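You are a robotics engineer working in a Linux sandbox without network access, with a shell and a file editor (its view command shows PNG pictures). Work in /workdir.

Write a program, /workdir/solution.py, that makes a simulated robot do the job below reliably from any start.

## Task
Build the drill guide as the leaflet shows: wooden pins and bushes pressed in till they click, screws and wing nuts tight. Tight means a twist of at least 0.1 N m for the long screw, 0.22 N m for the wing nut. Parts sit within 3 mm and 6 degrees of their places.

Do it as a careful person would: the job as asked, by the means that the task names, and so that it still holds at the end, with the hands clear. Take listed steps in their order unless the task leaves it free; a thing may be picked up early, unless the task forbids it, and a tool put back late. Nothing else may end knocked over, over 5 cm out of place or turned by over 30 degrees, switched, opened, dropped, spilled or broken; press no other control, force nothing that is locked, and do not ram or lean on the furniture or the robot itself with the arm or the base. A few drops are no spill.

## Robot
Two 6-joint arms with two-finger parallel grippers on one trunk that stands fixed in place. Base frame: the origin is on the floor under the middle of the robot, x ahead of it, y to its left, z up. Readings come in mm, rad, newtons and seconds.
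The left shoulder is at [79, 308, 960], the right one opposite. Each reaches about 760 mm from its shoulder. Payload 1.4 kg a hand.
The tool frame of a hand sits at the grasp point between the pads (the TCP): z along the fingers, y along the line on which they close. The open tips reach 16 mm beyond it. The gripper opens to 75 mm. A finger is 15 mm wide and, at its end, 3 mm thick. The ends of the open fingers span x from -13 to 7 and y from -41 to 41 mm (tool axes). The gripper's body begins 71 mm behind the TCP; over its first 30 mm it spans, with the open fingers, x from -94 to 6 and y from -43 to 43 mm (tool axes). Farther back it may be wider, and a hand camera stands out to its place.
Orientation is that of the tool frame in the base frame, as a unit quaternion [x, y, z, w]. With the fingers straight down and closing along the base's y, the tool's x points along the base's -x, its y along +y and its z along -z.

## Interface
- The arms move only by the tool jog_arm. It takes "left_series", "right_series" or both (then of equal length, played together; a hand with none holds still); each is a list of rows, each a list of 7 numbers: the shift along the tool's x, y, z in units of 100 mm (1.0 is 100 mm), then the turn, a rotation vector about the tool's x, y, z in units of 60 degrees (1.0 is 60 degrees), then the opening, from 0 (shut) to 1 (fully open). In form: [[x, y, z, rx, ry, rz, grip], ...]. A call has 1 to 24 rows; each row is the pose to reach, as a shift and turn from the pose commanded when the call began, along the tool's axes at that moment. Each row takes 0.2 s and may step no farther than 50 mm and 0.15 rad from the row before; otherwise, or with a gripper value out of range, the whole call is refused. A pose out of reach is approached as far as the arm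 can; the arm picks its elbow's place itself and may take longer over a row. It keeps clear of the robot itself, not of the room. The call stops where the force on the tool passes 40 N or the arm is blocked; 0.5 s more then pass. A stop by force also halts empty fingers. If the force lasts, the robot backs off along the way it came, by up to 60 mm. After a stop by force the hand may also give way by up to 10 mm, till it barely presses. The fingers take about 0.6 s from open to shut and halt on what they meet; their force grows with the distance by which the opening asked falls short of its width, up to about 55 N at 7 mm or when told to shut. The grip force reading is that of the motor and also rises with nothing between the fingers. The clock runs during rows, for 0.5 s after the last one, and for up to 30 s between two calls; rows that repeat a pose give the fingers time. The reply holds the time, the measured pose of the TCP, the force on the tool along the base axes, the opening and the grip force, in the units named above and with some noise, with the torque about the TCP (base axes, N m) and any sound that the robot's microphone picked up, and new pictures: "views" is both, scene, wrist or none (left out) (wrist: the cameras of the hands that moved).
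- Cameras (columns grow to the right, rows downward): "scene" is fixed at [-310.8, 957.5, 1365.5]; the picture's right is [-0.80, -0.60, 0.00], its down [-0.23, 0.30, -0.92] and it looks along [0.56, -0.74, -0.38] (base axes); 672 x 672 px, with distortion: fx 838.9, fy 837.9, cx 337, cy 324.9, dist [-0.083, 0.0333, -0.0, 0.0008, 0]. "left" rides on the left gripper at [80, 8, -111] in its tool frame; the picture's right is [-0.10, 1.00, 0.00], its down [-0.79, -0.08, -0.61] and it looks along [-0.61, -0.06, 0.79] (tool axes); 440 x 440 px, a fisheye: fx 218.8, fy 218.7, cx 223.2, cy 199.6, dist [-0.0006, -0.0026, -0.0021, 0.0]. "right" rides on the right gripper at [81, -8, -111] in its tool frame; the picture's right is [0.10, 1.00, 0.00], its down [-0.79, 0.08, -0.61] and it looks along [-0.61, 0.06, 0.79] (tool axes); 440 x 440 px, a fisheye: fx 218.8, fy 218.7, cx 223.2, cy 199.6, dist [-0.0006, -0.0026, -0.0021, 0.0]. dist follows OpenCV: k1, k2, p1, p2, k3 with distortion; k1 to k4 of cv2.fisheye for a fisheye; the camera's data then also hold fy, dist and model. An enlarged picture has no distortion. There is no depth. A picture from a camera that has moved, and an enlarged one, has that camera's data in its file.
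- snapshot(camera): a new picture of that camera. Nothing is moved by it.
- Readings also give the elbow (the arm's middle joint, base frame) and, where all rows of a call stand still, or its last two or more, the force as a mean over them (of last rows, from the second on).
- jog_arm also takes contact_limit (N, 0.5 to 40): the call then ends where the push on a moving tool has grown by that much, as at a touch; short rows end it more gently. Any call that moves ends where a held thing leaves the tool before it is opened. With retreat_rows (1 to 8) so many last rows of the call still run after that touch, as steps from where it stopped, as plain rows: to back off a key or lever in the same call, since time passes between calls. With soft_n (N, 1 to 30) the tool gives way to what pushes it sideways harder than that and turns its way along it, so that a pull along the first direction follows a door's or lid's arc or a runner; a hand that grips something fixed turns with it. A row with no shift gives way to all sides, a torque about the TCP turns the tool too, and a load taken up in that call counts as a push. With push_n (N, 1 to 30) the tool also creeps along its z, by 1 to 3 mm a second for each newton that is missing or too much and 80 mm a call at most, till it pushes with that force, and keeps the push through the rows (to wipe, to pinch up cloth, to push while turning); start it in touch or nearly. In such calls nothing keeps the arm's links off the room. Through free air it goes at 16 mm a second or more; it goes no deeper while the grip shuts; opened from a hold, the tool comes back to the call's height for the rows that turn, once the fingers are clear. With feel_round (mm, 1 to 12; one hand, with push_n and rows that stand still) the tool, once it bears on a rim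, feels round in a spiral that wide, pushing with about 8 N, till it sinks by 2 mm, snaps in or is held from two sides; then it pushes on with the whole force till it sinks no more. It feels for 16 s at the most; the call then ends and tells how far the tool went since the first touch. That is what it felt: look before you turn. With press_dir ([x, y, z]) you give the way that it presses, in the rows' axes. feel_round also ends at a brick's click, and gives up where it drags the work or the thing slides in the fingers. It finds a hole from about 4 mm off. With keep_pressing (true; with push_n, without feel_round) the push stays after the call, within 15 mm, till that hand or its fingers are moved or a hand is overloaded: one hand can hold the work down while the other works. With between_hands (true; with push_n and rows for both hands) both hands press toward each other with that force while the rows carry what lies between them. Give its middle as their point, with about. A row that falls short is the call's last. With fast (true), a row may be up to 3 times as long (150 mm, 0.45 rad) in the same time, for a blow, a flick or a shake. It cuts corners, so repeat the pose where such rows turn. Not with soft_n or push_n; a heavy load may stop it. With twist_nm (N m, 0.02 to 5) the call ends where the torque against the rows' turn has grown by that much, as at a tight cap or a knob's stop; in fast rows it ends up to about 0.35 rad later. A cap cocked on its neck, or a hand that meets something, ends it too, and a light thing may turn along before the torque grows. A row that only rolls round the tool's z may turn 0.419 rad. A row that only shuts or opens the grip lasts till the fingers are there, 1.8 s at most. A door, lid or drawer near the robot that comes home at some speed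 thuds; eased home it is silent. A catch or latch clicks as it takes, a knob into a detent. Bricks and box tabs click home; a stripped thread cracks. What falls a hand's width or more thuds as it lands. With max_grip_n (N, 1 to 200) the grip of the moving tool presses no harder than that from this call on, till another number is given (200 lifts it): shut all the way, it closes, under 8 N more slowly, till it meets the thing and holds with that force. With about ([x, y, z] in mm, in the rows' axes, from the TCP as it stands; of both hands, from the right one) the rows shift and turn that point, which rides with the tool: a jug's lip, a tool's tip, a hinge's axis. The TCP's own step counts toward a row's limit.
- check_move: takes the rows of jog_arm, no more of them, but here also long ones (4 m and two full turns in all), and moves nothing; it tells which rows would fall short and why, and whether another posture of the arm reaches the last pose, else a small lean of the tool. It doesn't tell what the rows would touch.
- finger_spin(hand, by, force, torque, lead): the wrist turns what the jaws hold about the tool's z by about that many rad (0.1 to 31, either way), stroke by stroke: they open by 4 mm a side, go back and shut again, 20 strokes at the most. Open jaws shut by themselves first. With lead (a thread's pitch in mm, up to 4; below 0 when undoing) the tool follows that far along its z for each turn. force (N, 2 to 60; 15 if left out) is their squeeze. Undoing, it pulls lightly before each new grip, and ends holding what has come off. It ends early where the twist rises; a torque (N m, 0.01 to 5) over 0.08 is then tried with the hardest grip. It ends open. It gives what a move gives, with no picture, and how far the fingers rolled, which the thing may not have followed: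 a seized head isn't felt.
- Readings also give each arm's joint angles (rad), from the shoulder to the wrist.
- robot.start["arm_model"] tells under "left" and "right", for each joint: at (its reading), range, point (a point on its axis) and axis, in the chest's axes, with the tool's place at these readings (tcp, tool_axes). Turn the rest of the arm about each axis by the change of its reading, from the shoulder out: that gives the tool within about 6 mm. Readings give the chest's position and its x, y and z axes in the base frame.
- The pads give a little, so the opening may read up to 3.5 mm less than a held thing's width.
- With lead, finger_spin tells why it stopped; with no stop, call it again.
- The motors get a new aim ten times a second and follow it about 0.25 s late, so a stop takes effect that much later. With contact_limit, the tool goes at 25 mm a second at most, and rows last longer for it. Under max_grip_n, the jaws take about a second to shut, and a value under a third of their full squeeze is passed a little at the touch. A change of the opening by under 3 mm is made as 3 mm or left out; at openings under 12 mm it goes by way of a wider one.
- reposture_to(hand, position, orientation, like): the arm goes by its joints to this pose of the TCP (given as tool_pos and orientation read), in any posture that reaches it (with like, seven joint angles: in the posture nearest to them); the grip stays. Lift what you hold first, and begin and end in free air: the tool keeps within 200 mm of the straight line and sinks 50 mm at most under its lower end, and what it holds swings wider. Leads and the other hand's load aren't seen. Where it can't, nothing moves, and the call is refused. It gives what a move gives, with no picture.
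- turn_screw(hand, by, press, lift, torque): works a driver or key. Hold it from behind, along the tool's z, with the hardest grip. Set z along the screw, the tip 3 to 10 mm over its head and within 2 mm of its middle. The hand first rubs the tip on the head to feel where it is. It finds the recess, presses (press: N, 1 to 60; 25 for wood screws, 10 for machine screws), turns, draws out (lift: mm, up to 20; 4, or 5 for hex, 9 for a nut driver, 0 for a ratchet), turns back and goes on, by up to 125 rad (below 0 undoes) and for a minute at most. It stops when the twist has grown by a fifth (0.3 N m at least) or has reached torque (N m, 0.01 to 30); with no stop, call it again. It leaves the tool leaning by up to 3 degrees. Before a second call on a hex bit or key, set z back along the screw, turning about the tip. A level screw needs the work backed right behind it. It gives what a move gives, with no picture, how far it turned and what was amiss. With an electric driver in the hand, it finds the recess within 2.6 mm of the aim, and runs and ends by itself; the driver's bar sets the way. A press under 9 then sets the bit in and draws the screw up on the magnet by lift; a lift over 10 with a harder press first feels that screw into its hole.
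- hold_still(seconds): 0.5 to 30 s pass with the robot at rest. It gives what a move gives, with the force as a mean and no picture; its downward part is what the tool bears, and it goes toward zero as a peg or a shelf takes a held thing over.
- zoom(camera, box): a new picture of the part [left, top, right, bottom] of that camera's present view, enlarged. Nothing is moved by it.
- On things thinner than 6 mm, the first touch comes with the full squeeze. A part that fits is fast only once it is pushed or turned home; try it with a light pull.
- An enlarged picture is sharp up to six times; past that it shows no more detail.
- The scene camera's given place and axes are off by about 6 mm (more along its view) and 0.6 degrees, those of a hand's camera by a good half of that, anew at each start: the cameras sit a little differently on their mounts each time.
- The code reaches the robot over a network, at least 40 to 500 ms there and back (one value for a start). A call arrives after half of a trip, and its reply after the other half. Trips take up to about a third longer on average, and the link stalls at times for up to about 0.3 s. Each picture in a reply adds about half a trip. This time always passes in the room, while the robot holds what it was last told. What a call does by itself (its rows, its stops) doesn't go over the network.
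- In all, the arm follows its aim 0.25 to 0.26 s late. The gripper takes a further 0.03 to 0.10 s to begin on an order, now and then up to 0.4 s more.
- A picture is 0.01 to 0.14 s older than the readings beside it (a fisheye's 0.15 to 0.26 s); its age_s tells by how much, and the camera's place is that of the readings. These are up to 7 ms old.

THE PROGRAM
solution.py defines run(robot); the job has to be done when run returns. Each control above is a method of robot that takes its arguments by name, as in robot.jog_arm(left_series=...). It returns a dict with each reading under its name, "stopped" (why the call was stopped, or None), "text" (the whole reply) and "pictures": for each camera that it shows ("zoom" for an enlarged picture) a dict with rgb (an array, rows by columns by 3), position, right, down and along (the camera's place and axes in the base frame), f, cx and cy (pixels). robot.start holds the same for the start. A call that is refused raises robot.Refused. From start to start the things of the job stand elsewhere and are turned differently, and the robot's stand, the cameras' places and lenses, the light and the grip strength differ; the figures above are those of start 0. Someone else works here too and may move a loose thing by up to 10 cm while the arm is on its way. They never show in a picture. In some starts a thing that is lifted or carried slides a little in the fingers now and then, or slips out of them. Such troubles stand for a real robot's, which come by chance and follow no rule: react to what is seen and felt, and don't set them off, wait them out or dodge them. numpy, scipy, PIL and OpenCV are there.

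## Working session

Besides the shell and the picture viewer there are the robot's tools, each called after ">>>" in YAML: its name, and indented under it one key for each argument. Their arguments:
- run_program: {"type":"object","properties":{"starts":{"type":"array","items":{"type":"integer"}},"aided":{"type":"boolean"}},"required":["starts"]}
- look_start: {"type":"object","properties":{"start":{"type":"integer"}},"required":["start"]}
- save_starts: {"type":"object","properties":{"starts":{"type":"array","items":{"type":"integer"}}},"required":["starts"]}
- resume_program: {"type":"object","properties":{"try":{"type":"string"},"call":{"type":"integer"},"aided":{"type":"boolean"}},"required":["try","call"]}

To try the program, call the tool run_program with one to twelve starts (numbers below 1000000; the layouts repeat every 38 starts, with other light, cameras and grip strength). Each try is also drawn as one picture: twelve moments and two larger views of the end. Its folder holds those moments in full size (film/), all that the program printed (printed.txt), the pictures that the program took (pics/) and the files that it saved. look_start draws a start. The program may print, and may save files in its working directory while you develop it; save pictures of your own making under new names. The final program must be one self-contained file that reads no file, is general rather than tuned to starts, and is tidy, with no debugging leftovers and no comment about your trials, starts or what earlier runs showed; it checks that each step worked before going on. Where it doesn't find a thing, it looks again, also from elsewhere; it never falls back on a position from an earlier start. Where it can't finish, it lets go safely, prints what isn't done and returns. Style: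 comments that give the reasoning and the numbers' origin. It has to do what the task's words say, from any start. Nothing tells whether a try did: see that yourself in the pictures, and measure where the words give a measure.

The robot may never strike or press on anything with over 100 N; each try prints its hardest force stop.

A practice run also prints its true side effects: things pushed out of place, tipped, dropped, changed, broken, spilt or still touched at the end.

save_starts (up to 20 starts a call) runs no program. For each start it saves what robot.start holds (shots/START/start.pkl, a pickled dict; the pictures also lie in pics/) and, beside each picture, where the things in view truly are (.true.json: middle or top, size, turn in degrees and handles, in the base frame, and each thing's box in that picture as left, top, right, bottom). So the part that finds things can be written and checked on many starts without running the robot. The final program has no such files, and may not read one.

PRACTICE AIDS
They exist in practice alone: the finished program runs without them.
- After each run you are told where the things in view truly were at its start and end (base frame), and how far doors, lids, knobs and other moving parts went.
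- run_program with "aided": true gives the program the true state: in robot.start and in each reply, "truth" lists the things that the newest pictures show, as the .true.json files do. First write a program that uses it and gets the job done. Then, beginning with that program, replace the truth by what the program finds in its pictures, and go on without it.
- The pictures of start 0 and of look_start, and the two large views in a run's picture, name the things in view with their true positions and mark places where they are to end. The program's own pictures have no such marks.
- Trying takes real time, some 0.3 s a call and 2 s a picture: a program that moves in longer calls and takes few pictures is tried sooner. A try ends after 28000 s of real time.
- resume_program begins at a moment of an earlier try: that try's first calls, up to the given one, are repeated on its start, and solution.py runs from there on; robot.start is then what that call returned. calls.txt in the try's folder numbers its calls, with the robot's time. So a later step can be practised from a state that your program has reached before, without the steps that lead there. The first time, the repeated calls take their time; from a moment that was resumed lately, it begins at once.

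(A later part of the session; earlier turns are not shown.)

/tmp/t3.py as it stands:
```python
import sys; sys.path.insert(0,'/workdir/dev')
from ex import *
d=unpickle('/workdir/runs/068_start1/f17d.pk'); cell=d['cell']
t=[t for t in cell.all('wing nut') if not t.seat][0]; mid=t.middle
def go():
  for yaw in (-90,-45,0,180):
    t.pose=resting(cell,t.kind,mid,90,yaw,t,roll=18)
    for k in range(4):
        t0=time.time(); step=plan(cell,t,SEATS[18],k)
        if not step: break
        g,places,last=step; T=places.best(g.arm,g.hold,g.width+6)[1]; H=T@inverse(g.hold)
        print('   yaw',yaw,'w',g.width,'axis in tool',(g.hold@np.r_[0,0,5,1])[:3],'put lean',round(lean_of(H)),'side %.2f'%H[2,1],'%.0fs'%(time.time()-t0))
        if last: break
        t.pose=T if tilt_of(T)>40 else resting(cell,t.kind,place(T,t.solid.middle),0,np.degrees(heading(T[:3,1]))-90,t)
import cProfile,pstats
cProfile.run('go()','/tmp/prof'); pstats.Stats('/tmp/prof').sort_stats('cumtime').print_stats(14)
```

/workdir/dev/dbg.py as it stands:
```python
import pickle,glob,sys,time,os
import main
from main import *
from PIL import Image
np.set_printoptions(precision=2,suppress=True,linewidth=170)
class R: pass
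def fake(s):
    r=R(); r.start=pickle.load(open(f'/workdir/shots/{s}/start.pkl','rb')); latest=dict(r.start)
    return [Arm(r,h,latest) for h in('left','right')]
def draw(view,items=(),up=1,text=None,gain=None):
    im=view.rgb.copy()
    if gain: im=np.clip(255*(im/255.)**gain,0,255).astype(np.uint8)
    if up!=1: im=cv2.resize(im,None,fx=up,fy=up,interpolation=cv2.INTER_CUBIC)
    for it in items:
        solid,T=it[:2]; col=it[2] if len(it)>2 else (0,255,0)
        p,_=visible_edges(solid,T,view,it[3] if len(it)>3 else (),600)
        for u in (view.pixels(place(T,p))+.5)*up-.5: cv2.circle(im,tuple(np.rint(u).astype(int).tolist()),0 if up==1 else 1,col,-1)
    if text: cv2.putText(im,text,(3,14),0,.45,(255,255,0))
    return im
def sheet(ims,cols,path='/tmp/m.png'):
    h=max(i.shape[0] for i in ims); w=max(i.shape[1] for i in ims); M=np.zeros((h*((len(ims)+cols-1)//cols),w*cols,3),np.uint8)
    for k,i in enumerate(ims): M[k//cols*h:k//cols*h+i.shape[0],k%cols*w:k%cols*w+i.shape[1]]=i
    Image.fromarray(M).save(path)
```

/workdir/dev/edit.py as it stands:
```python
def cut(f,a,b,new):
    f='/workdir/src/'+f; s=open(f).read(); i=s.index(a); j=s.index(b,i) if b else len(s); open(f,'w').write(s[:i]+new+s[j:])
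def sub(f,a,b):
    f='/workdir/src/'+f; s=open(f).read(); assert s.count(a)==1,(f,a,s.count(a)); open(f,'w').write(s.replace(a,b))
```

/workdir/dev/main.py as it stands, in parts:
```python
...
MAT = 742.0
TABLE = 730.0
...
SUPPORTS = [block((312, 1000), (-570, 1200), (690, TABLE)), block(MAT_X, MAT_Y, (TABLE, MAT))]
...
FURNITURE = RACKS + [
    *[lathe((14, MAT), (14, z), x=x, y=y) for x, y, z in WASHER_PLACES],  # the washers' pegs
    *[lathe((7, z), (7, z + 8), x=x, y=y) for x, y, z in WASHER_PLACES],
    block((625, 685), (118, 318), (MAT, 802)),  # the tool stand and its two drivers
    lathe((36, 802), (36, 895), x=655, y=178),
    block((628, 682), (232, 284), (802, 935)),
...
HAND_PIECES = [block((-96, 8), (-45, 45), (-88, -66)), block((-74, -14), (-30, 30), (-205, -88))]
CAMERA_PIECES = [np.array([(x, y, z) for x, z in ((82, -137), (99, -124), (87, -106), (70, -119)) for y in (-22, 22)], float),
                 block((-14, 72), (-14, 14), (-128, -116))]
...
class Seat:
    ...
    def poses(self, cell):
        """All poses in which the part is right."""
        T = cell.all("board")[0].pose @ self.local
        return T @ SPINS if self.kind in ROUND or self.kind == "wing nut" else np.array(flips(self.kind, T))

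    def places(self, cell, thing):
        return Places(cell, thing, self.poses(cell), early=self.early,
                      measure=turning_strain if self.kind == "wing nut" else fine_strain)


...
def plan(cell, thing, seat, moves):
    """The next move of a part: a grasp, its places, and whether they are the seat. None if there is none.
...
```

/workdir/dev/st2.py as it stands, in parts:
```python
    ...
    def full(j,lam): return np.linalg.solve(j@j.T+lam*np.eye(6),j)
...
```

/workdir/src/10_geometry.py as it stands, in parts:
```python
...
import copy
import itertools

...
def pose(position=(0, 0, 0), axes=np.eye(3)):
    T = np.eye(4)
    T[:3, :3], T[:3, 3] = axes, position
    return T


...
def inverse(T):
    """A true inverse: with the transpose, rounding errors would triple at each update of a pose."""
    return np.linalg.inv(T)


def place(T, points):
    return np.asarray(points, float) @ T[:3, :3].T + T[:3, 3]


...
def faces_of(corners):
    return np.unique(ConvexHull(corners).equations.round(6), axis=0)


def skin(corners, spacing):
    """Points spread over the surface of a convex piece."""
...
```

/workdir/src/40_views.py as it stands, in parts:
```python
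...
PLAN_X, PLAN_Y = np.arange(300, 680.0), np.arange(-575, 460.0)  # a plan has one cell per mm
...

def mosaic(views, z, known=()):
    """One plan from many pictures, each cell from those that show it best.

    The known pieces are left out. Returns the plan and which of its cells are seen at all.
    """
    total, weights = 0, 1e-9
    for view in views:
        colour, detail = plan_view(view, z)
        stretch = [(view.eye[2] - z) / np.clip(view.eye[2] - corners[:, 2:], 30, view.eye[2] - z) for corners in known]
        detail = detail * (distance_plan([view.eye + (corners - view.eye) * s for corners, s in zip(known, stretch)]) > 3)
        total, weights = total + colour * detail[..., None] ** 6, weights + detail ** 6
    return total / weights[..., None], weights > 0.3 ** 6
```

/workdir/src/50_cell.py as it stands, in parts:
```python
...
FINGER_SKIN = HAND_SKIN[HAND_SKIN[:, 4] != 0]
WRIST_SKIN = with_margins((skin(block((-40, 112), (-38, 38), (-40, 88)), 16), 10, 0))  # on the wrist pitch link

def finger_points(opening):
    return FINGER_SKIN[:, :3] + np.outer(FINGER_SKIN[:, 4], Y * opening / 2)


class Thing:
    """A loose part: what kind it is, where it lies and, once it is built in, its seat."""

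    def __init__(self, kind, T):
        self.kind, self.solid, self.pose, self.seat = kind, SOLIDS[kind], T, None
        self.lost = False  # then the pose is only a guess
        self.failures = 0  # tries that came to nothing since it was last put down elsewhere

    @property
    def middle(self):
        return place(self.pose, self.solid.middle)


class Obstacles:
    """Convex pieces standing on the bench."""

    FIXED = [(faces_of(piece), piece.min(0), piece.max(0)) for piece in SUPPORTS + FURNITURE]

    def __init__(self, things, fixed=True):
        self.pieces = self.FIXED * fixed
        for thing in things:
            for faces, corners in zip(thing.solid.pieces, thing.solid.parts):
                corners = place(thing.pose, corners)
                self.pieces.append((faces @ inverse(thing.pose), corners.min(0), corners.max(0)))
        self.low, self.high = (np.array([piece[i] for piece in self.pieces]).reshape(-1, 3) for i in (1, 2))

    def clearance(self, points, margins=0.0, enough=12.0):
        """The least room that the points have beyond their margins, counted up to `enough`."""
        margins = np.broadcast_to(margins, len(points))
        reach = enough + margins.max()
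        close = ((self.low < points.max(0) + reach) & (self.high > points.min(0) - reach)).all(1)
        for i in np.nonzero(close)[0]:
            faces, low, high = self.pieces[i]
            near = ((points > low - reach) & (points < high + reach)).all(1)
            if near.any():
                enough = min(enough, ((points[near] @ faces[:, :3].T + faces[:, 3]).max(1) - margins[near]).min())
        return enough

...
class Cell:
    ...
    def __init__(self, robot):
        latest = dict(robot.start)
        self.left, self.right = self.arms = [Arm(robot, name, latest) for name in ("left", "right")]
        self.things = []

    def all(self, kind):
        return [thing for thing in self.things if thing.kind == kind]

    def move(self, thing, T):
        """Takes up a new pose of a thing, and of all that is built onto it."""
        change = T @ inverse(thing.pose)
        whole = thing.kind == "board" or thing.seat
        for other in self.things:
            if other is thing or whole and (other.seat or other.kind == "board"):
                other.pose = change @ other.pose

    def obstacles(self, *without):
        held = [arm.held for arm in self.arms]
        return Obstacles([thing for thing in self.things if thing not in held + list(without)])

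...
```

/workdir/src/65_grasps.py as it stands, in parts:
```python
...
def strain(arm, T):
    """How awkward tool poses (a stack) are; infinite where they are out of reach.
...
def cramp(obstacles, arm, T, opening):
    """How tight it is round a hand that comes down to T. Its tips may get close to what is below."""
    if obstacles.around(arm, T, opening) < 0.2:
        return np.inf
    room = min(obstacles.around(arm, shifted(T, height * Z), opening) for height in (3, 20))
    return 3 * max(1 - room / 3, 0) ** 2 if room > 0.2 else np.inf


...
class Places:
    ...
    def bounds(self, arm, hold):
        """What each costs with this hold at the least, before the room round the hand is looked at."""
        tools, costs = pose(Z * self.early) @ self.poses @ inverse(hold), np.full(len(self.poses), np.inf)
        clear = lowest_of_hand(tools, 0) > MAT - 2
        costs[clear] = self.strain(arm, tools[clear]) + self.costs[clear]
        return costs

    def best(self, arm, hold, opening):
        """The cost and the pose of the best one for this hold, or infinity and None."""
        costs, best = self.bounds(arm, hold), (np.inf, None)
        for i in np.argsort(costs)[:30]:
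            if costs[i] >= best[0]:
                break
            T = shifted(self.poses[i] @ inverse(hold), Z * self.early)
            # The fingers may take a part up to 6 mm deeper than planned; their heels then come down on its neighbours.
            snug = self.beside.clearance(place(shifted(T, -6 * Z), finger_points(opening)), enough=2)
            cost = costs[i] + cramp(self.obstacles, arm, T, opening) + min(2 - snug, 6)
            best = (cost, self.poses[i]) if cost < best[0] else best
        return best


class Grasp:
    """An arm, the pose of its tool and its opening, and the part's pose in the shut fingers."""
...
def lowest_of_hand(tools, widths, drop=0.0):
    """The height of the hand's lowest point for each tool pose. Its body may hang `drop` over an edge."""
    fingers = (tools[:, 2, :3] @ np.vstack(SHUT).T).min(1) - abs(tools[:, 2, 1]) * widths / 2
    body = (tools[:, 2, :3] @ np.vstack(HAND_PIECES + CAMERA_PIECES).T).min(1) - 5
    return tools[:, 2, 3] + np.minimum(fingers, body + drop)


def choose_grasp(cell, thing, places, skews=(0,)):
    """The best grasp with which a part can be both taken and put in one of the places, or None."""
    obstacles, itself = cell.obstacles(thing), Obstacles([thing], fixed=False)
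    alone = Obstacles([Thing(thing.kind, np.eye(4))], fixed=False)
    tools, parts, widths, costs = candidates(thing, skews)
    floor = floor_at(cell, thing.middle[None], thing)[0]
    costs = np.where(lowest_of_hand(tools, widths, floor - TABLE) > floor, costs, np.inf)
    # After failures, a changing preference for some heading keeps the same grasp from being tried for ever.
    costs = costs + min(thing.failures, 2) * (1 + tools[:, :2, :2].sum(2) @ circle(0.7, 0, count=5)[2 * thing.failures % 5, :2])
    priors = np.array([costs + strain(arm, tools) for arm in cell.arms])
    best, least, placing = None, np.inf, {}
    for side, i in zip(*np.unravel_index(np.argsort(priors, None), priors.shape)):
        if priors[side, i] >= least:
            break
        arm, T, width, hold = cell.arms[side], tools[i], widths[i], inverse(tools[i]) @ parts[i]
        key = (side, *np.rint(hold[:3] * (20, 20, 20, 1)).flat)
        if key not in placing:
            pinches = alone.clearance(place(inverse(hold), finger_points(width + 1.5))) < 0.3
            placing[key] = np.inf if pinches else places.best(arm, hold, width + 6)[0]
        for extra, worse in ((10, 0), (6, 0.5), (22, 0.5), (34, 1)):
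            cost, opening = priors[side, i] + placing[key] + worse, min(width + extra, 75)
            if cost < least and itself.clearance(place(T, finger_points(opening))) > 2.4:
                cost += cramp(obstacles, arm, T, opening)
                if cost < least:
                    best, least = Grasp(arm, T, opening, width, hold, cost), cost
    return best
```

```bash
cd /workdir && cat > /tmp/e.py <<'EOF'
import sys; sys.path.insert(0,'/workdir/dev')
from edit import *
# ---- plans
sub('40_views.py','''def mosaic(views''','''def read_plan(plan, points):
    cells = np.clip(np.rint(points[..., :2] - (PLAN_X[0], PLAN_Y[0])), 0, np.subtract(plan.shape, 1)).astype(int)
    return plan[cells[..., 0], cells[..., 1]]


def mosaic(views''')
# ---- cell
sub('50_cell.py','''WRIST_SKIN = ''','''BODY_SKIN = np.vstack([skin(piece, 45) for piece in (HAND_PIECES[0], CAMERA_PIECES[0])])
WRIST_SKIN = ''')
cut('50_cell.py','    FIXED = ','    def clearance','''    FIXED = [(faces_of(piece), piece) for piece in SUPPORTS + FURNITURE]

    def __init__(self, things, fixed=True):
        self.pieces = self.FIXED * fixed + [(faces @ inverse(thing.pose), place(thing.pose, corners)) for thing in things
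                                            for faces, corners in zip(thing.solid.pieces, thing.solid.parts)]
        self.low, self.high = (np.reshape([bound(corners, 0) for _, corners in self.pieces], (-1, 3)) for bound in (np.min, np.max))

    @functools.cached_property
    def heights(self):
        """A map of the tops, with a cell for 2 mm, that starts at x = 0 and y = -800."""
        heights = np.zeros((500, 800), np.float32)
        for i in np.argsort(self.high[:, 2]):
            cells = np.int32(self.pieces[i][1][:, 1::-1] / 2 + (400, 0))
            cv2.fillConvexPoly(heights, cv2.convexHull(cells), self.high[i, 2])
        return heights

    def under_body(self, tools):
        """A quick test, for a stack of tool poses, that nothing reaches up to the hand's body."""
        x, y, z = np.moveaxis(tools[:, :3, :3] @ BODY_SKIN.T + tools[:, :3, 3:], 1, 0)
        return (z > self.heights[np.clip(x // 2, 0, 499).astype(int), np.clip(y // 2 + 400, 0, 799).astype(int)] + 3).all(1)

''')
cut('50_cell.py','        close = ((self.low','        return enough','''        across = np.ascontiguousarray(points.T)
        low, high = self.low[:, :, None] - reach, self.high[:, :, None] + reach
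        for i in np.nonzero(((low[..., 0] < across.max(1)) & (high[..., 0] > across.min(1))).all(1))[0]:
            near, faces = ((across > low[i]) & (across < high[i])).all(0), self.pieces[i][0]
            if near.any():
                enough = min(enough, ((faces[:, :3] @ across[:, near] + faces[:, 3:]).max(0) - margins[near]).min())
''')
cut('50_cell.py','    def move(self','    def obstacles(','''    @property
    def board(self):
        return self.all("board")[0]

    def on_board(self):
        """The board, what is built onto it and what lies on it."""
        def rides(thing):
            local = place(inverse(self.board.pose), thing.middle)
            return thing.seat or (abs(local[:2]) < self.board.solid.high[:2]).all() and local[2] > 21

        return [thing for thing in self.things if thing is self.board or rides(thing)]

    def move(self, thing, T):
        """Takes up a new pose of a thing. If it is part of the work, all of the work goes with it."""
        change = T @ inverse(thing.pose)
        for other in self.on_board() if thing is self.board or thing.seat else [thing]:
            other.pose = change @ other.pose

''')
sub('50_cell.py','''        self.things = []
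''','''        self.things = []
        self.lane = []  # convex pieces: the board's way, which is to be kept free
        self.misses = []  # kinds and places where a close look found no such part
''')
sub('50_cell.py','''        self.failures = 0  #''','''        self.clicked = False
        self.failures = 0  #''')
# ---- grasps
cut('65_grasps.py','        tools, costs = pose(Z * self.early)','''            # The fingers may take''','''        return self.strain(arm, self.tools(hold)) + self.costs

    def tools(self, hold):
        return pose(Z * self.early) @ self.poses @ inverse(hold)

    def best(self, arm, hold, opening):
        """The cost and the pose of the best one for this hold, or infinity and None."""
        tools, best = self.tools(hold), (np.inf, None)
        order = np.nonzero(lowest_of_hand(tools, 0) > MAT - 2)[0]
        costs = np.full(len(tools), np.inf)
        costs[order] = self.strain(arm, tools[order]) + self.costs[order]
        order = np.argsort(costs)[:min(np.isfinite(costs).sum(), 300)]
        for i in order[self.obstacles.under_body(tools[order])][:20]:
            if costs[i] >= best[0]:
                break
            T = tools[i]
''')
cut('65_grasps.py','    costs = np.where(lowest_of_hand(tools, widths, floor - TABLE)','    # After failures','''    costs = np.where((lowest_of_hand(tools, widths, floor - TABLE) > floor) & obstacles.under_body(tools), costs, np.inf)
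''')
cut('65_grasps.py','        key = (side','    return best','''        key = (side, *np.rint(hold[:3] * (20, 20, 20, 1)).flat)
        if key not in placing and alone.clearance(place(inverse(hold), finger_points(width + 1.5))) < 0.3:
            placing[key] = np.inf
        for extra, worse in ((10, 0), (6, 0.5), (22, 0.5), (34, 1)):
            cost, opening = priors[side, i] + worse, min(width + extra, 75)
            if cost + placing.get(key, 0) < least and itself.clearance(place(T, finger_points(opening))) > 2.4:
                cost += cramp(obstacles, arm, T, opening)
                if cost < least and key not in placing:
                    placing[key] = places.best(arm, hold, width + 6)[0]
                if cost + placing.get(key, 0) < least:
                    least = cost + placing[key]
                    best = Grasp(arm, T, opening, width, hold, least)
''')
EOF
python /tmp/e.py; head -18 src/10_geometry.py; sed -i 's/^import itertools/import functools\nimport itertools/' src/10_geometry.py; sed -i 's/cell\.all("board")\[0\]/cell.board/g' src/*.py; sed -i 's/    def board(self):\n//' src/50_cell.py; grep -n "cell.board\|self.all(\"board" src/50_cell.py; python build.py && OMP_NUM_THREADS=1 python /tmp/t3.py | cut -c1-150 | grep -v '^$' | head -24
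```

```text
"""Builds the drill guide of the leaflet with two soft arms and their hand cameras."""
import copy
import itertools

import cv2
import numpy as np
from scipy.ndimage import binary_fill_holes, map_coordinates, median_filter
from scipy.optimize import least_squares
from scipy.spatial import ConvexHull
from scipy.spatial.transform import Rotation

# ======================================================================================
# Poses: 4 x 4 matrices in mm
# ======================================================================================

X, Y, Z = np.eye(3)


101:        return self.all("board")[0]
[] plan wing nut [ 575.9 -490.3  749.9] 90 [(9.1, 'r', 27, False)]
   yaw -90 w 11.5 axis in tool [ 5.3  0.8 18. ] put lean 9 side -0.88 2s
[] plan wing nut [ 590.  -502.   752.5] 0 [(0.1, 'r', 21, True)]
   yaw -90 w 38.4 axis in tool [ 4.1  0.  20.7] put lean 21 side -0.00 0s
[] plan wing nut [ 575.9 -490.3  749.9] 90 [(10.5, 'r', 9, False)]
   yaw -45 w 11.5 axis in tool [ 5.1 -0.8 19.9] put lean 27 side 0.88 3s
[] plan wing nut [ 590.  -352.   752.5] 0 [(0.1, 'r', 21, True)]
   yaw -45 w 38.4 axis in tool [ 4.1  0.  20.7] put lean 21 side 0.00 0s
[] plan wing nut [ 575.9 -490.3  749.9] 90 []
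[] plan wing nut [ 575.9 -490.3  749.9] 90 [(25.3, 'r', 54, True), (9.1, 'r', 27, False)]
   yaw 180 w 11.5 axis in tool [ 5.3  0.8 18. ] put lean 9 side -0.88 2s
[] plan wing nut [ 590.  -502.   752.5] 0 [(0.1, 'r', 21, True)]
   yaw 180 w 38.4 axis in tool [ 4.1  0.  20.7] put lean 21 side -0.00 0s
Sat Jan  2 02:28:33 2027    /tmp/prof
         4928441 function calls (4923905 primitive calls) in 10.034 seconds
   Ordered by: cumulative time
   List reduced from 285 to 14 due to restriction <14>
   ncalls  tottime  percall  cumtime  percall filename:lineno(function)
        1    0.000    0.000   10.034   10.034 {built-in method builtins.exec}
        1    0.000    0.000   10.034   10.034 <string>:1(<module>)
        1    0.002    0.002   10.034   10.034 /tmp/t3.py:5(go)
        7    0.003    0.000    9.972    1.425 /workdir/dev/main.py:2231(plan)
       13    0.001    0.000    5.391    0.415 /workdir/dev/main.py:2238(consider)
       13    0.056    0.004    5.390    0.415 /workdir/dev/main.py:1639(choose_grasp)
```

```bash
cd /workdir && wc -l src/* dev/*.py build.py && cat build.py && cat solution.py && cat dev/ex.py
```

```text
   191 src/10_geometry.py
    70 src/20_bench.py
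   280 src/30_arm.py
   183 src/40_views.py
   156 src/45_fit.py
   201 src/50_cell.py
   196 src/55_survey.py
   196 src/60_parts.py
   195 src/65_grasps.py
   154 src/70_handling.py
   223 src/75_seating.py
   106 src/78_turning.py
   130 src/80_staging.py
    59 dev/cal1.py
    31 dev/cal2.py
    23 dev/dbg.py
     4 dev/edit.py
    52 dev/ex.py
     7 dev/hy1.py
    28 dev/kin.py
    25 dev/kin0.py
    26 dev/kin1.py
    43 dev/lib0.py
  2279 dev/main.py
    54 dev/meas1.py
    17 dev/ortho1.py
    23 dev/rec.py
     6 dev/show.py
    21 dev/st1.py
    22 dev/st2.py
     7 dev/t1.py
    16 dev/t10.py
    12 dev/t11.py
     8 dev/t12.py
    17 dev/t13.py
    14 dev/t14.py
    19 dev/t15.py
    28 dev/t16.py
    19 dev/t17.py
    23 dev/t18.py
    18 dev/t19.py
    10 dev/t2.py
    31 dev/t20.py
    15 dev/t21.py
    32 dev/t22.py
    35 dev/t23.py
    28 dev/t24.py
    29 dev/t3.py
     8 dev/t4.py
    11 dev/t5.py
     7 dev/t6.py
    13 dev/t7.py
    11 dev/t8.py
    13 dev/t9.py
    31 dev/t_cal.py
    12 dev/t_nut.py
     3 build.py
  5471 total
import glob,sys
src=''.join(open(f).read() for f in sorted(glob.glob('/workdir/src/[0-9]*.py')))
open('/workdir/dev/main.py','w').write(src.rstrip()+'\n')
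import sys; sys.path.insert(0,'/workdir/dev')
from ex import *
def run(robot):
    cell,r,d=restore(robot,'/workdir/runs/068_start1/f17d.pk',1917)
    STATE['quiet']=('slide','push','state','pressed','lower','high','work')
    board=cell.all('board')[0]; arm=cell.right; arm.opening=48.4; rise(arm,22)
    t=[t for t in cell.all('wing nut') if not t.seat][0]; t.pose=resting(cell,t.kind,np.array([564,-378,750.]),90,0,t); look_at(cell,arm,t); print(t.pose[2,1])
    for i in (18,19):
        seat=SEATS[i]; t=[t for t in cell.all(seat.kind) if not t.seat][0]
        arm,target=deliver(cell,t,seat); keep(cell,f'f{i}a')
        ok=Setting(cell,arm,seat,target).set_in(); print('SET',ok)
        if not ok: return
        let_go(cell,arm,arm.width()+12); t.seat=seat; t.pose=nearest_alike(t.kind,board.pose@seat.local,t.pose); keep(cell,f'f{i}b')
        if i==18: print('TIGHT',tighten_nut(cell,t,seat))
        else: print('HIGH',measure(cell,arm,t,seat))
        keep(cell,f'f{i}c')
    for a in cell.arms: cell.park(a)
"""dev-only: restore a saved cell in a resumed run; notes go to the printout and to picture sheets"""
import sys,time,pickle; sys.path.insert(0,'/workdir/dev')
import main
from main import *
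from rec import *
from dbg import draw,sheet
np.set_printoptions(precision=1,suppress=True,linewidth=170)
IMS=[]; STATE={'quiet':()}
def note(*what):
    out=[]; pics=[]
    for w in what:
        if isinstance(w,tuple) and len(w) and isinstance(w[0],View): pics.append(w)
        elif isinstance(w,(float,np.floating)): out.append('%.2f'%w)
        else: out.append(str(w))
    r=STATE.get('r'); line=f"[{r.n if r else ''}] "+' '.join(out)
    for w in pics:
        items=[(w[i],w[i+1],c) for i,c in zip(range(1,len(w),2),((0,255,0),(255,0,255),(0,255,255)))]
        IMS.append(cv2.resize(draw(w[0],items,text=line[:50]),(440,440))); line+=f' #{len(IMS)-1}'
        cv2.imwrite(f'n{len(IMS)-1:03d}.jpg',IMS[-1][...,::-1]); 
        if STATE.get('views') and len(w)>1:
            v=copy.copy(w[0]); v.field=None; v.arm=None; pickle.dump((what[:2] if isinstance(what[1],str) else what[:1],v,w[2]),open(f'v{len(IMS)-1:03d}.pk','wb'))
        if STATE.get('lean'): IMS[-1]=None
    if r: r.log.write('  NOTE '+line+'\n'); r.log.flush()
    if str(what[0]) not in STATE['quiet']: print(line)
main.note=note
def restore(robot,path,n=None):
    d=pickle.load(open(path,'rb')); cell=d['cell']; r=Rec(robot,n or d['n']); STATE['r']=r
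    pad(cell)
    latest=cell.left.latest; latest.update(robot.start)
    for a in cell.arms:
        a.robot=r; a.latest=latest; a.free=getattr(a,"free",0.); a.heard=""; a.span=a.width()
        if n or not d.get('aims'): a.anchor()
    for t in cell.things: t.failures=getattr(t,"failures",0); t.lost=getattr(t,"lost",False); t.solid=SOLIDS[t.kind]; t.seat=getattr(t,'seat',None); t.pose=pose(t.pose[:3,3],Rotation.from_matrix(t.pose[:3,:3]).as_matrix())
    return cell,r,d
def keep(cell,name,**kw):
    r=cell.left.robot; lat=cell.left.latest; pics=lat.pop('pictures',None); save(dict(cell=cell,n=r.n,aims=True,**kw),name+'.pk'); note('state',name,'call',r.n)
def desc(T): return np.r_[T[:3,3],np.degrees(turn_vector(T))]
def extra(arm):
    t=arm.latest['text']; return [l[:110] for l in t.split('\n') if not l.startswith(('left_','right_','chest','time','left joints','right joints','stops so far'))]
def kinds(cell,kind): return [t for t in cell.things if t.kind==kind]
def load_view(arm,stem,width=28):
    import json
    d=json.load(open(stem+'.json')); d['rgb']=cv2.imread(stem+'.png')[...,::-1].copy(); arm.latest[f'{arm.name}_gripper_width']=width
    if 'dist' not in d and 'zoom' not in stem: d={**arm.lens,**d}
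    return View(arm,d)
def unpickle(path):
    d=pickle.load(open(path,'rb'))
    for t in d['cell'].things: t.solid=SOLIDS[t.kind]; t.failures=0; t.lost=False
    pad(d["cell"])
    return d
def pad(cell):
    for a in cell.arms: a.errors=np.r_[a.errors,np.zeros(len(ERROR_SPREAD)-len(a.errors))]
```

```bash
cd /workdir && cat src/10_geometry.py src/20_bench.py
```

```text
"""Builds the drill guide of the leaflet with two soft arms and their hand cameras."""
import copy
import functools
import itertools

import cv2
import numpy as np
from scipy.ndimage import binary_fill_holes, map_coordinates, median_filter
from scipy.optimize import least_squares
from scipy.spatial import ConvexHull
from scipy.spatial.transform import Rotation

# ======================================================================================
# Poses: 4 x 4 matrices in mm
# ======================================================================================

X, Y, Z = np.eye(3)


class Trouble(Exception):
    """A step did not work out; the text says what was seen or felt."""


class Lost(Trouble):
    """A part is not where it is thought to be."""

    def __init__(self, thing, how):
        super().__init__(f"the {thing.kind} {how}")
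        thing.lost = True


def note(*what):  # DEV
    pass  # DEV


def unit(v):
    return v / np.maximum(np.linalg.norm(v, axis=-1, keepdims=True), 1e-12)


def turn(vector):
    return cv2.Rodrigues(np.array(vector, float))[0]


def turn_vector(axes):
    return Rotation.from_matrix(axes[:3, :3]).as_rotvec()


def pose(position=(0, 0, 0), axes=np.eye(3)):
    T = np.eye(4)
    T[:3, :3], T[:3, 3] = axes, position
    return T


def flat_pose(x, y, z, yaw=0.0):
    return pose((x, y, z), turn(Z * yaw))


def inverse(T):
    """A true inverse: with the transpose, rounding errors would triple at each update of a pose."""
    return np.linalg.inv(T)


def place(T, points):
    return np.asarray(points, float) @ T[:3, :3].T + T[:3, 3]


def shifted(T, shift):
    return pose(T[:3, 3] + shift, T[:3, :3])


def swung(T, centre, vector):
    """T turned by a rotation vector about a point."""
    R = turn(vector)
    return pose(centre + R @ (T[:3, 3] - centre), R @ T[:3, :3])


def blend(A, B, share):
    rotation = turn(turn_vector(A[:3, :3].T @ B[:3, :3]) * share)
    return pose(A[:3, 3] + share * (B[:3, 3] - A[:3, 3]), A[:3, :3] @ rotation)


def gap(A, B):
    """Distance in mm and angle in rad between two poses."""
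    cosine = (np.trace(A[:3, :3].T @ B[:3, :3]) - 1) / 2
    return np.linalg.norm(A[:3, 3] - B[:3, 3]), np.arccos(np.clip(cosine, -1, 1))


def heading(v):
    return np.arctan2(v[1], v[0])


def hand_axes(yaw, lean):
    """Tool axes with the fingers down, leant away from the camera, then turned (degrees)."""
    return turn(Z * np.radians(yaw)) @ turn(-Y * np.radians(lean)) @ np.diag([-1.0, 1.0, -1.0])


# ======================================================================================
# Solids: unions of convex pieces, with the edges that a camera would see
# ======================================================================================

def circle(radius, z, x=0.0, y=0.0, count=32):
    a = np.arange(count) * 2 * np.pi / count
    return np.c_[x + radius * np.cos(a), y + radius * np.sin(a), np.full(count, float(z))]


def lathe(*profile, x=0.0, y=0.0):
    """Corners of a turned piece, from (diameter, height) pairs."""
    return np.vstack([circle(diameter / 2, z, x, y) for diameter, z in profile])


def block(xs, ys, zs):
    return np.array(list(itertools.product(xs, ys, zs)), float)


def faces_of(corners):
    return np.unique(ConvexHull(corners).equations.round(6), axis=0)


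def skin(corners, spacing):
    """Points spread over the surface of a convex piece."""
    points = []
    for a, b, c in corners[ConvexHull(corners).simplices]:
        count = int(np.ceil(max(np.linalg.norm([b - a, c - a, c - b], axis=1)) / (spacing / 2)))
        points += [a + (b - a) * i / count + (c - a) * j / count
                   for i in range(count + 1) for j in range(count + 1 - i)]
    points = np.vstack([corners, points])
    return np.vstack([corners, points[np.unique((points / spacing).round(), axis=0, return_index=True)[1]]])


def screened(points, eye, pieces, slack=0.15):
    """Which points a convex piece (given by its faces) hides from the eye."""
    hidden = np.zeros(len(points), bool)
    for faces in pieces:
        start = points @ faces[:, :3].T + faces[:, 3] + slack
        rate = (eye - points) @ faces[:, :3].T
        crossing = -start / np.where(abs(rate) < 1e-9, 1e-9, rate)
        enter = np.where(rate < 0, crossing, 0).max(1, initial=0)
        leave = np.where(rate >= 0, crossing, 1).min(1, initial=1)
        hidden |= enter < leave
    return hidden


class Solid:
    """A shape. Holes are drawn on it as rings (x, y, z, diameter, +1 on top or -1 below)."""

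    def __init__(self, pieces, rings=(), spacing=1.2):
        self.parts, self.corners = pieces, np.vstack(pieces)
        self.skin = np.vstack([skin(piece, 4 * spacing) for piece in pieces])
        self.pieces = [faces_of(piece) for piece in pieces]
        self.low, self.high = self.corners.min(0), self.corners.max(0)
        self.middle = (self.low + self.high) / 2
        self.radius = np.linalg.norm(self.corners - self.middle, axis=1).max()
        edges = []
        for piece in pieces:
            hull = ConvexHull(piece)
            for i, k in itertools.product(range(len(hull.simplices)), range(3)):
                j = hull.neighbors[i, k]
                first, second = hull.equations[[i, j], :3]
                if i < j and first @ second < 0.9999:
                    a, b = piece[np.delete(hull.simplices[i], k)]
                    edges.append((a, b, first, second, first @ second < 0.8))
        for x, y, z, diameter, side in rings:
            rim = circle(diameter / 2, z, x, y, 20)
            edges += [(a, b, Z * side, Z * side, True) for a, b in zip(rim, np.roll(rim, 1, 0))]
        rows = []
        for a, b, first, second, sharp in edges:
            count = int(np.ceil(np.linalg.norm(b - a) / spacing))
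            rows += [np.r_[a + (b - a) * (i + 0.5) / count, unit(b - a), first, second, sharp]
                     for i in range(count)]
        self.samples = np.array(rows)

    @staticmethod
    def joined(members):
        """Several (solid, pose) pairs as one shape to look for."""
        whole = copy.copy(SOLIDS["washer"])
        whole.pieces = [faces @ inverse(T) for solid, T in members for faces in solid.pieces]
        whole.samples = np.vstack([np.c_[place(T, solid.samples[:, :3]),
                                         (solid.samples[:, 3:12].reshape(-1, 3, 3) @ T[:3, :3].T).reshape(-1, 9),
                                         solid.samples[:, 12]] for solid, T in members])
        return whole

    def edges(self, eye):
        """Points and directions on the outline and on the sharp edges that face the eye."""
        point, along, first, second = np.split(self.samples[:, :12], 4, axis=1)
        facing = [((eye - point) * normal).sum(1) > 0 for normal in (first, second)]
        seen = (facing[0] ^ facing[1]) | (facing[0] & (self.samples[:, 12] > 0))
        point, along = point[seen], along[seen]
        seen = ~screened(point, eye, self.pieces) if len(self.pieces) > 1 else slice(None)
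        return point[seen], along[seen]


# ======================================================================================
# The bench and its parts, measured from pictures
# ======================================================================================
# All places are in the bench's frame, which is tied to the wooden racks that are fixed on
# the mat: x away from the robot, y to its left, z up from the floor. Where each arm stands
# in this frame is part of its calibration.

MAT = 742.0
TABLE = 730.0
MAT_X, MAT_Y = (320.0, 860.0), (-562.0, 338.0)

# Holes as (x, y, z, diameter), in the frame of what they are drilled in.
RACK_HOLES = np.array([(405, 168 + 40 * i, 756, 13) for i in range(4)]
                      + [(460, 188 + 40 * i, 756, 13) for i in range(3)]
                      + [(525, 162, 758, 6), (525, 204, 758, 6)], float)
BOARD_HOLES = np.array([(40, y, 21, d) for y, d in ((-80, 6), (-48, 10), (48, 10), (80, 6))], float)
PLATE_HOLES = np.array([(-13, 32 * i, 12, 12.2) for i in range(-3, 4)]
                       + [(10, y, 12, d) for y, d in ((-80, 6.8), (-48, 10.6), (48, 10.6), (80, 6.8))]
                       + [(11, 0, 12, 8.6)], float)
FENCE_HOLES = np.array([(0, y, 20, d) for y, d in ((-80, 6.6), (-48, 10.6), (48, 10.6), (80, 6.6))], float)


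def rings(holes):
    return [(*hole, 1) for hole in holes]


# Each part has its origin in the middle of its lowest face, and z pointing up as built in.
WING = ((6.3, 1.7), (11.5, 3.7), (19.2, 13.9), (19.2, 19.8), (12.7, 20.9), (6.7, 11.4))  # (radius, height)
BUSH = [lathe((8.2, 0), (9.3, 0.8), (9.3, 2.3)), lathe((12, 2.3), (12, 10)), lathe((18, 10), (18, 21))]
SOLIDS = {
    "board": Solid([block((-65, 65), (-180, 180), (3, 21))]
                   + [lathe((8, 21), (8, 49.2), (6.4, 50), y=y) for y in (-155, 155)], rings(BOARD_HOLES), 2.5),
    "fence": Solid([block((-15, 15), (-180, 180), (0, 20))], rings(FENCE_HOLES), 2.5),
    "plate": Solid([block((-25, 25), (-114, 114), (0, 12))], rings(PLATE_HOLES), 2.5),
    "pin": Solid([lathe((7, 0), (10, 2.5), (10, 41.5), (7, 44))]),
    "screw": Solid([lathe((4.4, 0), (6, 0.8), (6, 38)), lathe((11, 38), (11, 41), (9, 42))]),
    "blue bush": Solid(BUSH, [(0, 0, 21, 5.7, 1), (0, 0, 0, 5.7, -1)]),
    "red bush": Solid(BUSH, [(0, 0, 21, 7.7, 1), (0, 0, 0, 7.7, -1)]),
    "stop block": Solid([block((-24.5, 24.5), (-18, 18), (0, 20))], [(0, 0, 20, 9.8, 1), (0, 0, 0, 9.8, -1)]),
    "washer": Solid([lathe((24, 0), (24, 2))], [(0, 0, 2, 8.4, 1)]),
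    "wing nut": Solid([lathe((15.8, 0), (15.8, 10.5))]
                      + [np.array([(x, side * r, z) for r, z in WING for x in (-1.9, 1.9)]) for side in (-1, 1)],
                      [(0, 0, 10.5, 8.6, 1), (0, 0, 0, 8.6, -1)]),
    "index pin": Solid([lathe((6.4, 0), (8, 0.8), (8, 10)), lathe((12, 10), (12, 24)),
                        lathe((20, 24), (20, 37), (12, 41))]),
}

WEIGHTS = {"fence": 1.5, "plate": 3.0}  # N; the other parts are too light to make the arm sag

PIN_PLACES = [(525, 246, MAT), (525, 288, MAT)]
WASHER_PLACES = [(475, -362, 752), (475, -422, 752)]
SUPPORTS = [block((312, 1000), (-570, 1200), (690, TABLE)), block(MAT_X, MAT_Y, (TABLE, MAT))]
RACKS = [block((391, 419), (148, 308), (MAT, 756)), block((446, 474), (168, 288), (MAT, 756)),
         block((511, 539), (100, 308), (MAT, 758))]
FURNITURE = RACKS + [
    *[lathe((14, MAT), (14, z), x=x, y=y) for x, y, z in WASHER_PLACES],  # the washers' pegs
    *[lathe((7, z), (7, z + 8), x=x, y=y) for x, y, z in WASHER_PLACES],
    block((625, 685), (118, 318), (MAT, 802)),  # the tool stand and its two drivers
    lathe((36, 802), (36, 895), x=655, y=178),
    block((628, 682), (232, 284), (802, 935)),
    np.vstack([block((665, 900), (-325, 100), (MAT,)), block((770, 900), (-325, 100), (1030,))]),  # the leaflet
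    block((560, 657), (343, 454), (TABLE, 752)),  # the tray and the other kit behind it
    block((680, 900), (330, 480), (TABLE, 900)),
    block((-200, 1000), (-800, -595), (0, 1500)),  # the wall
]
RACK_SHAPES = Solid(RACKS, spacing=10)
BENCH = Solid(RACKS + [block(MAT_X, MAT_Y, (TABLE, MAT))] + [lathe((24, z), (24, z + 2), x=x, y=y) for x, y, z in WASHER_PLACES],
              rings(RACK_HOLES), 4)
```

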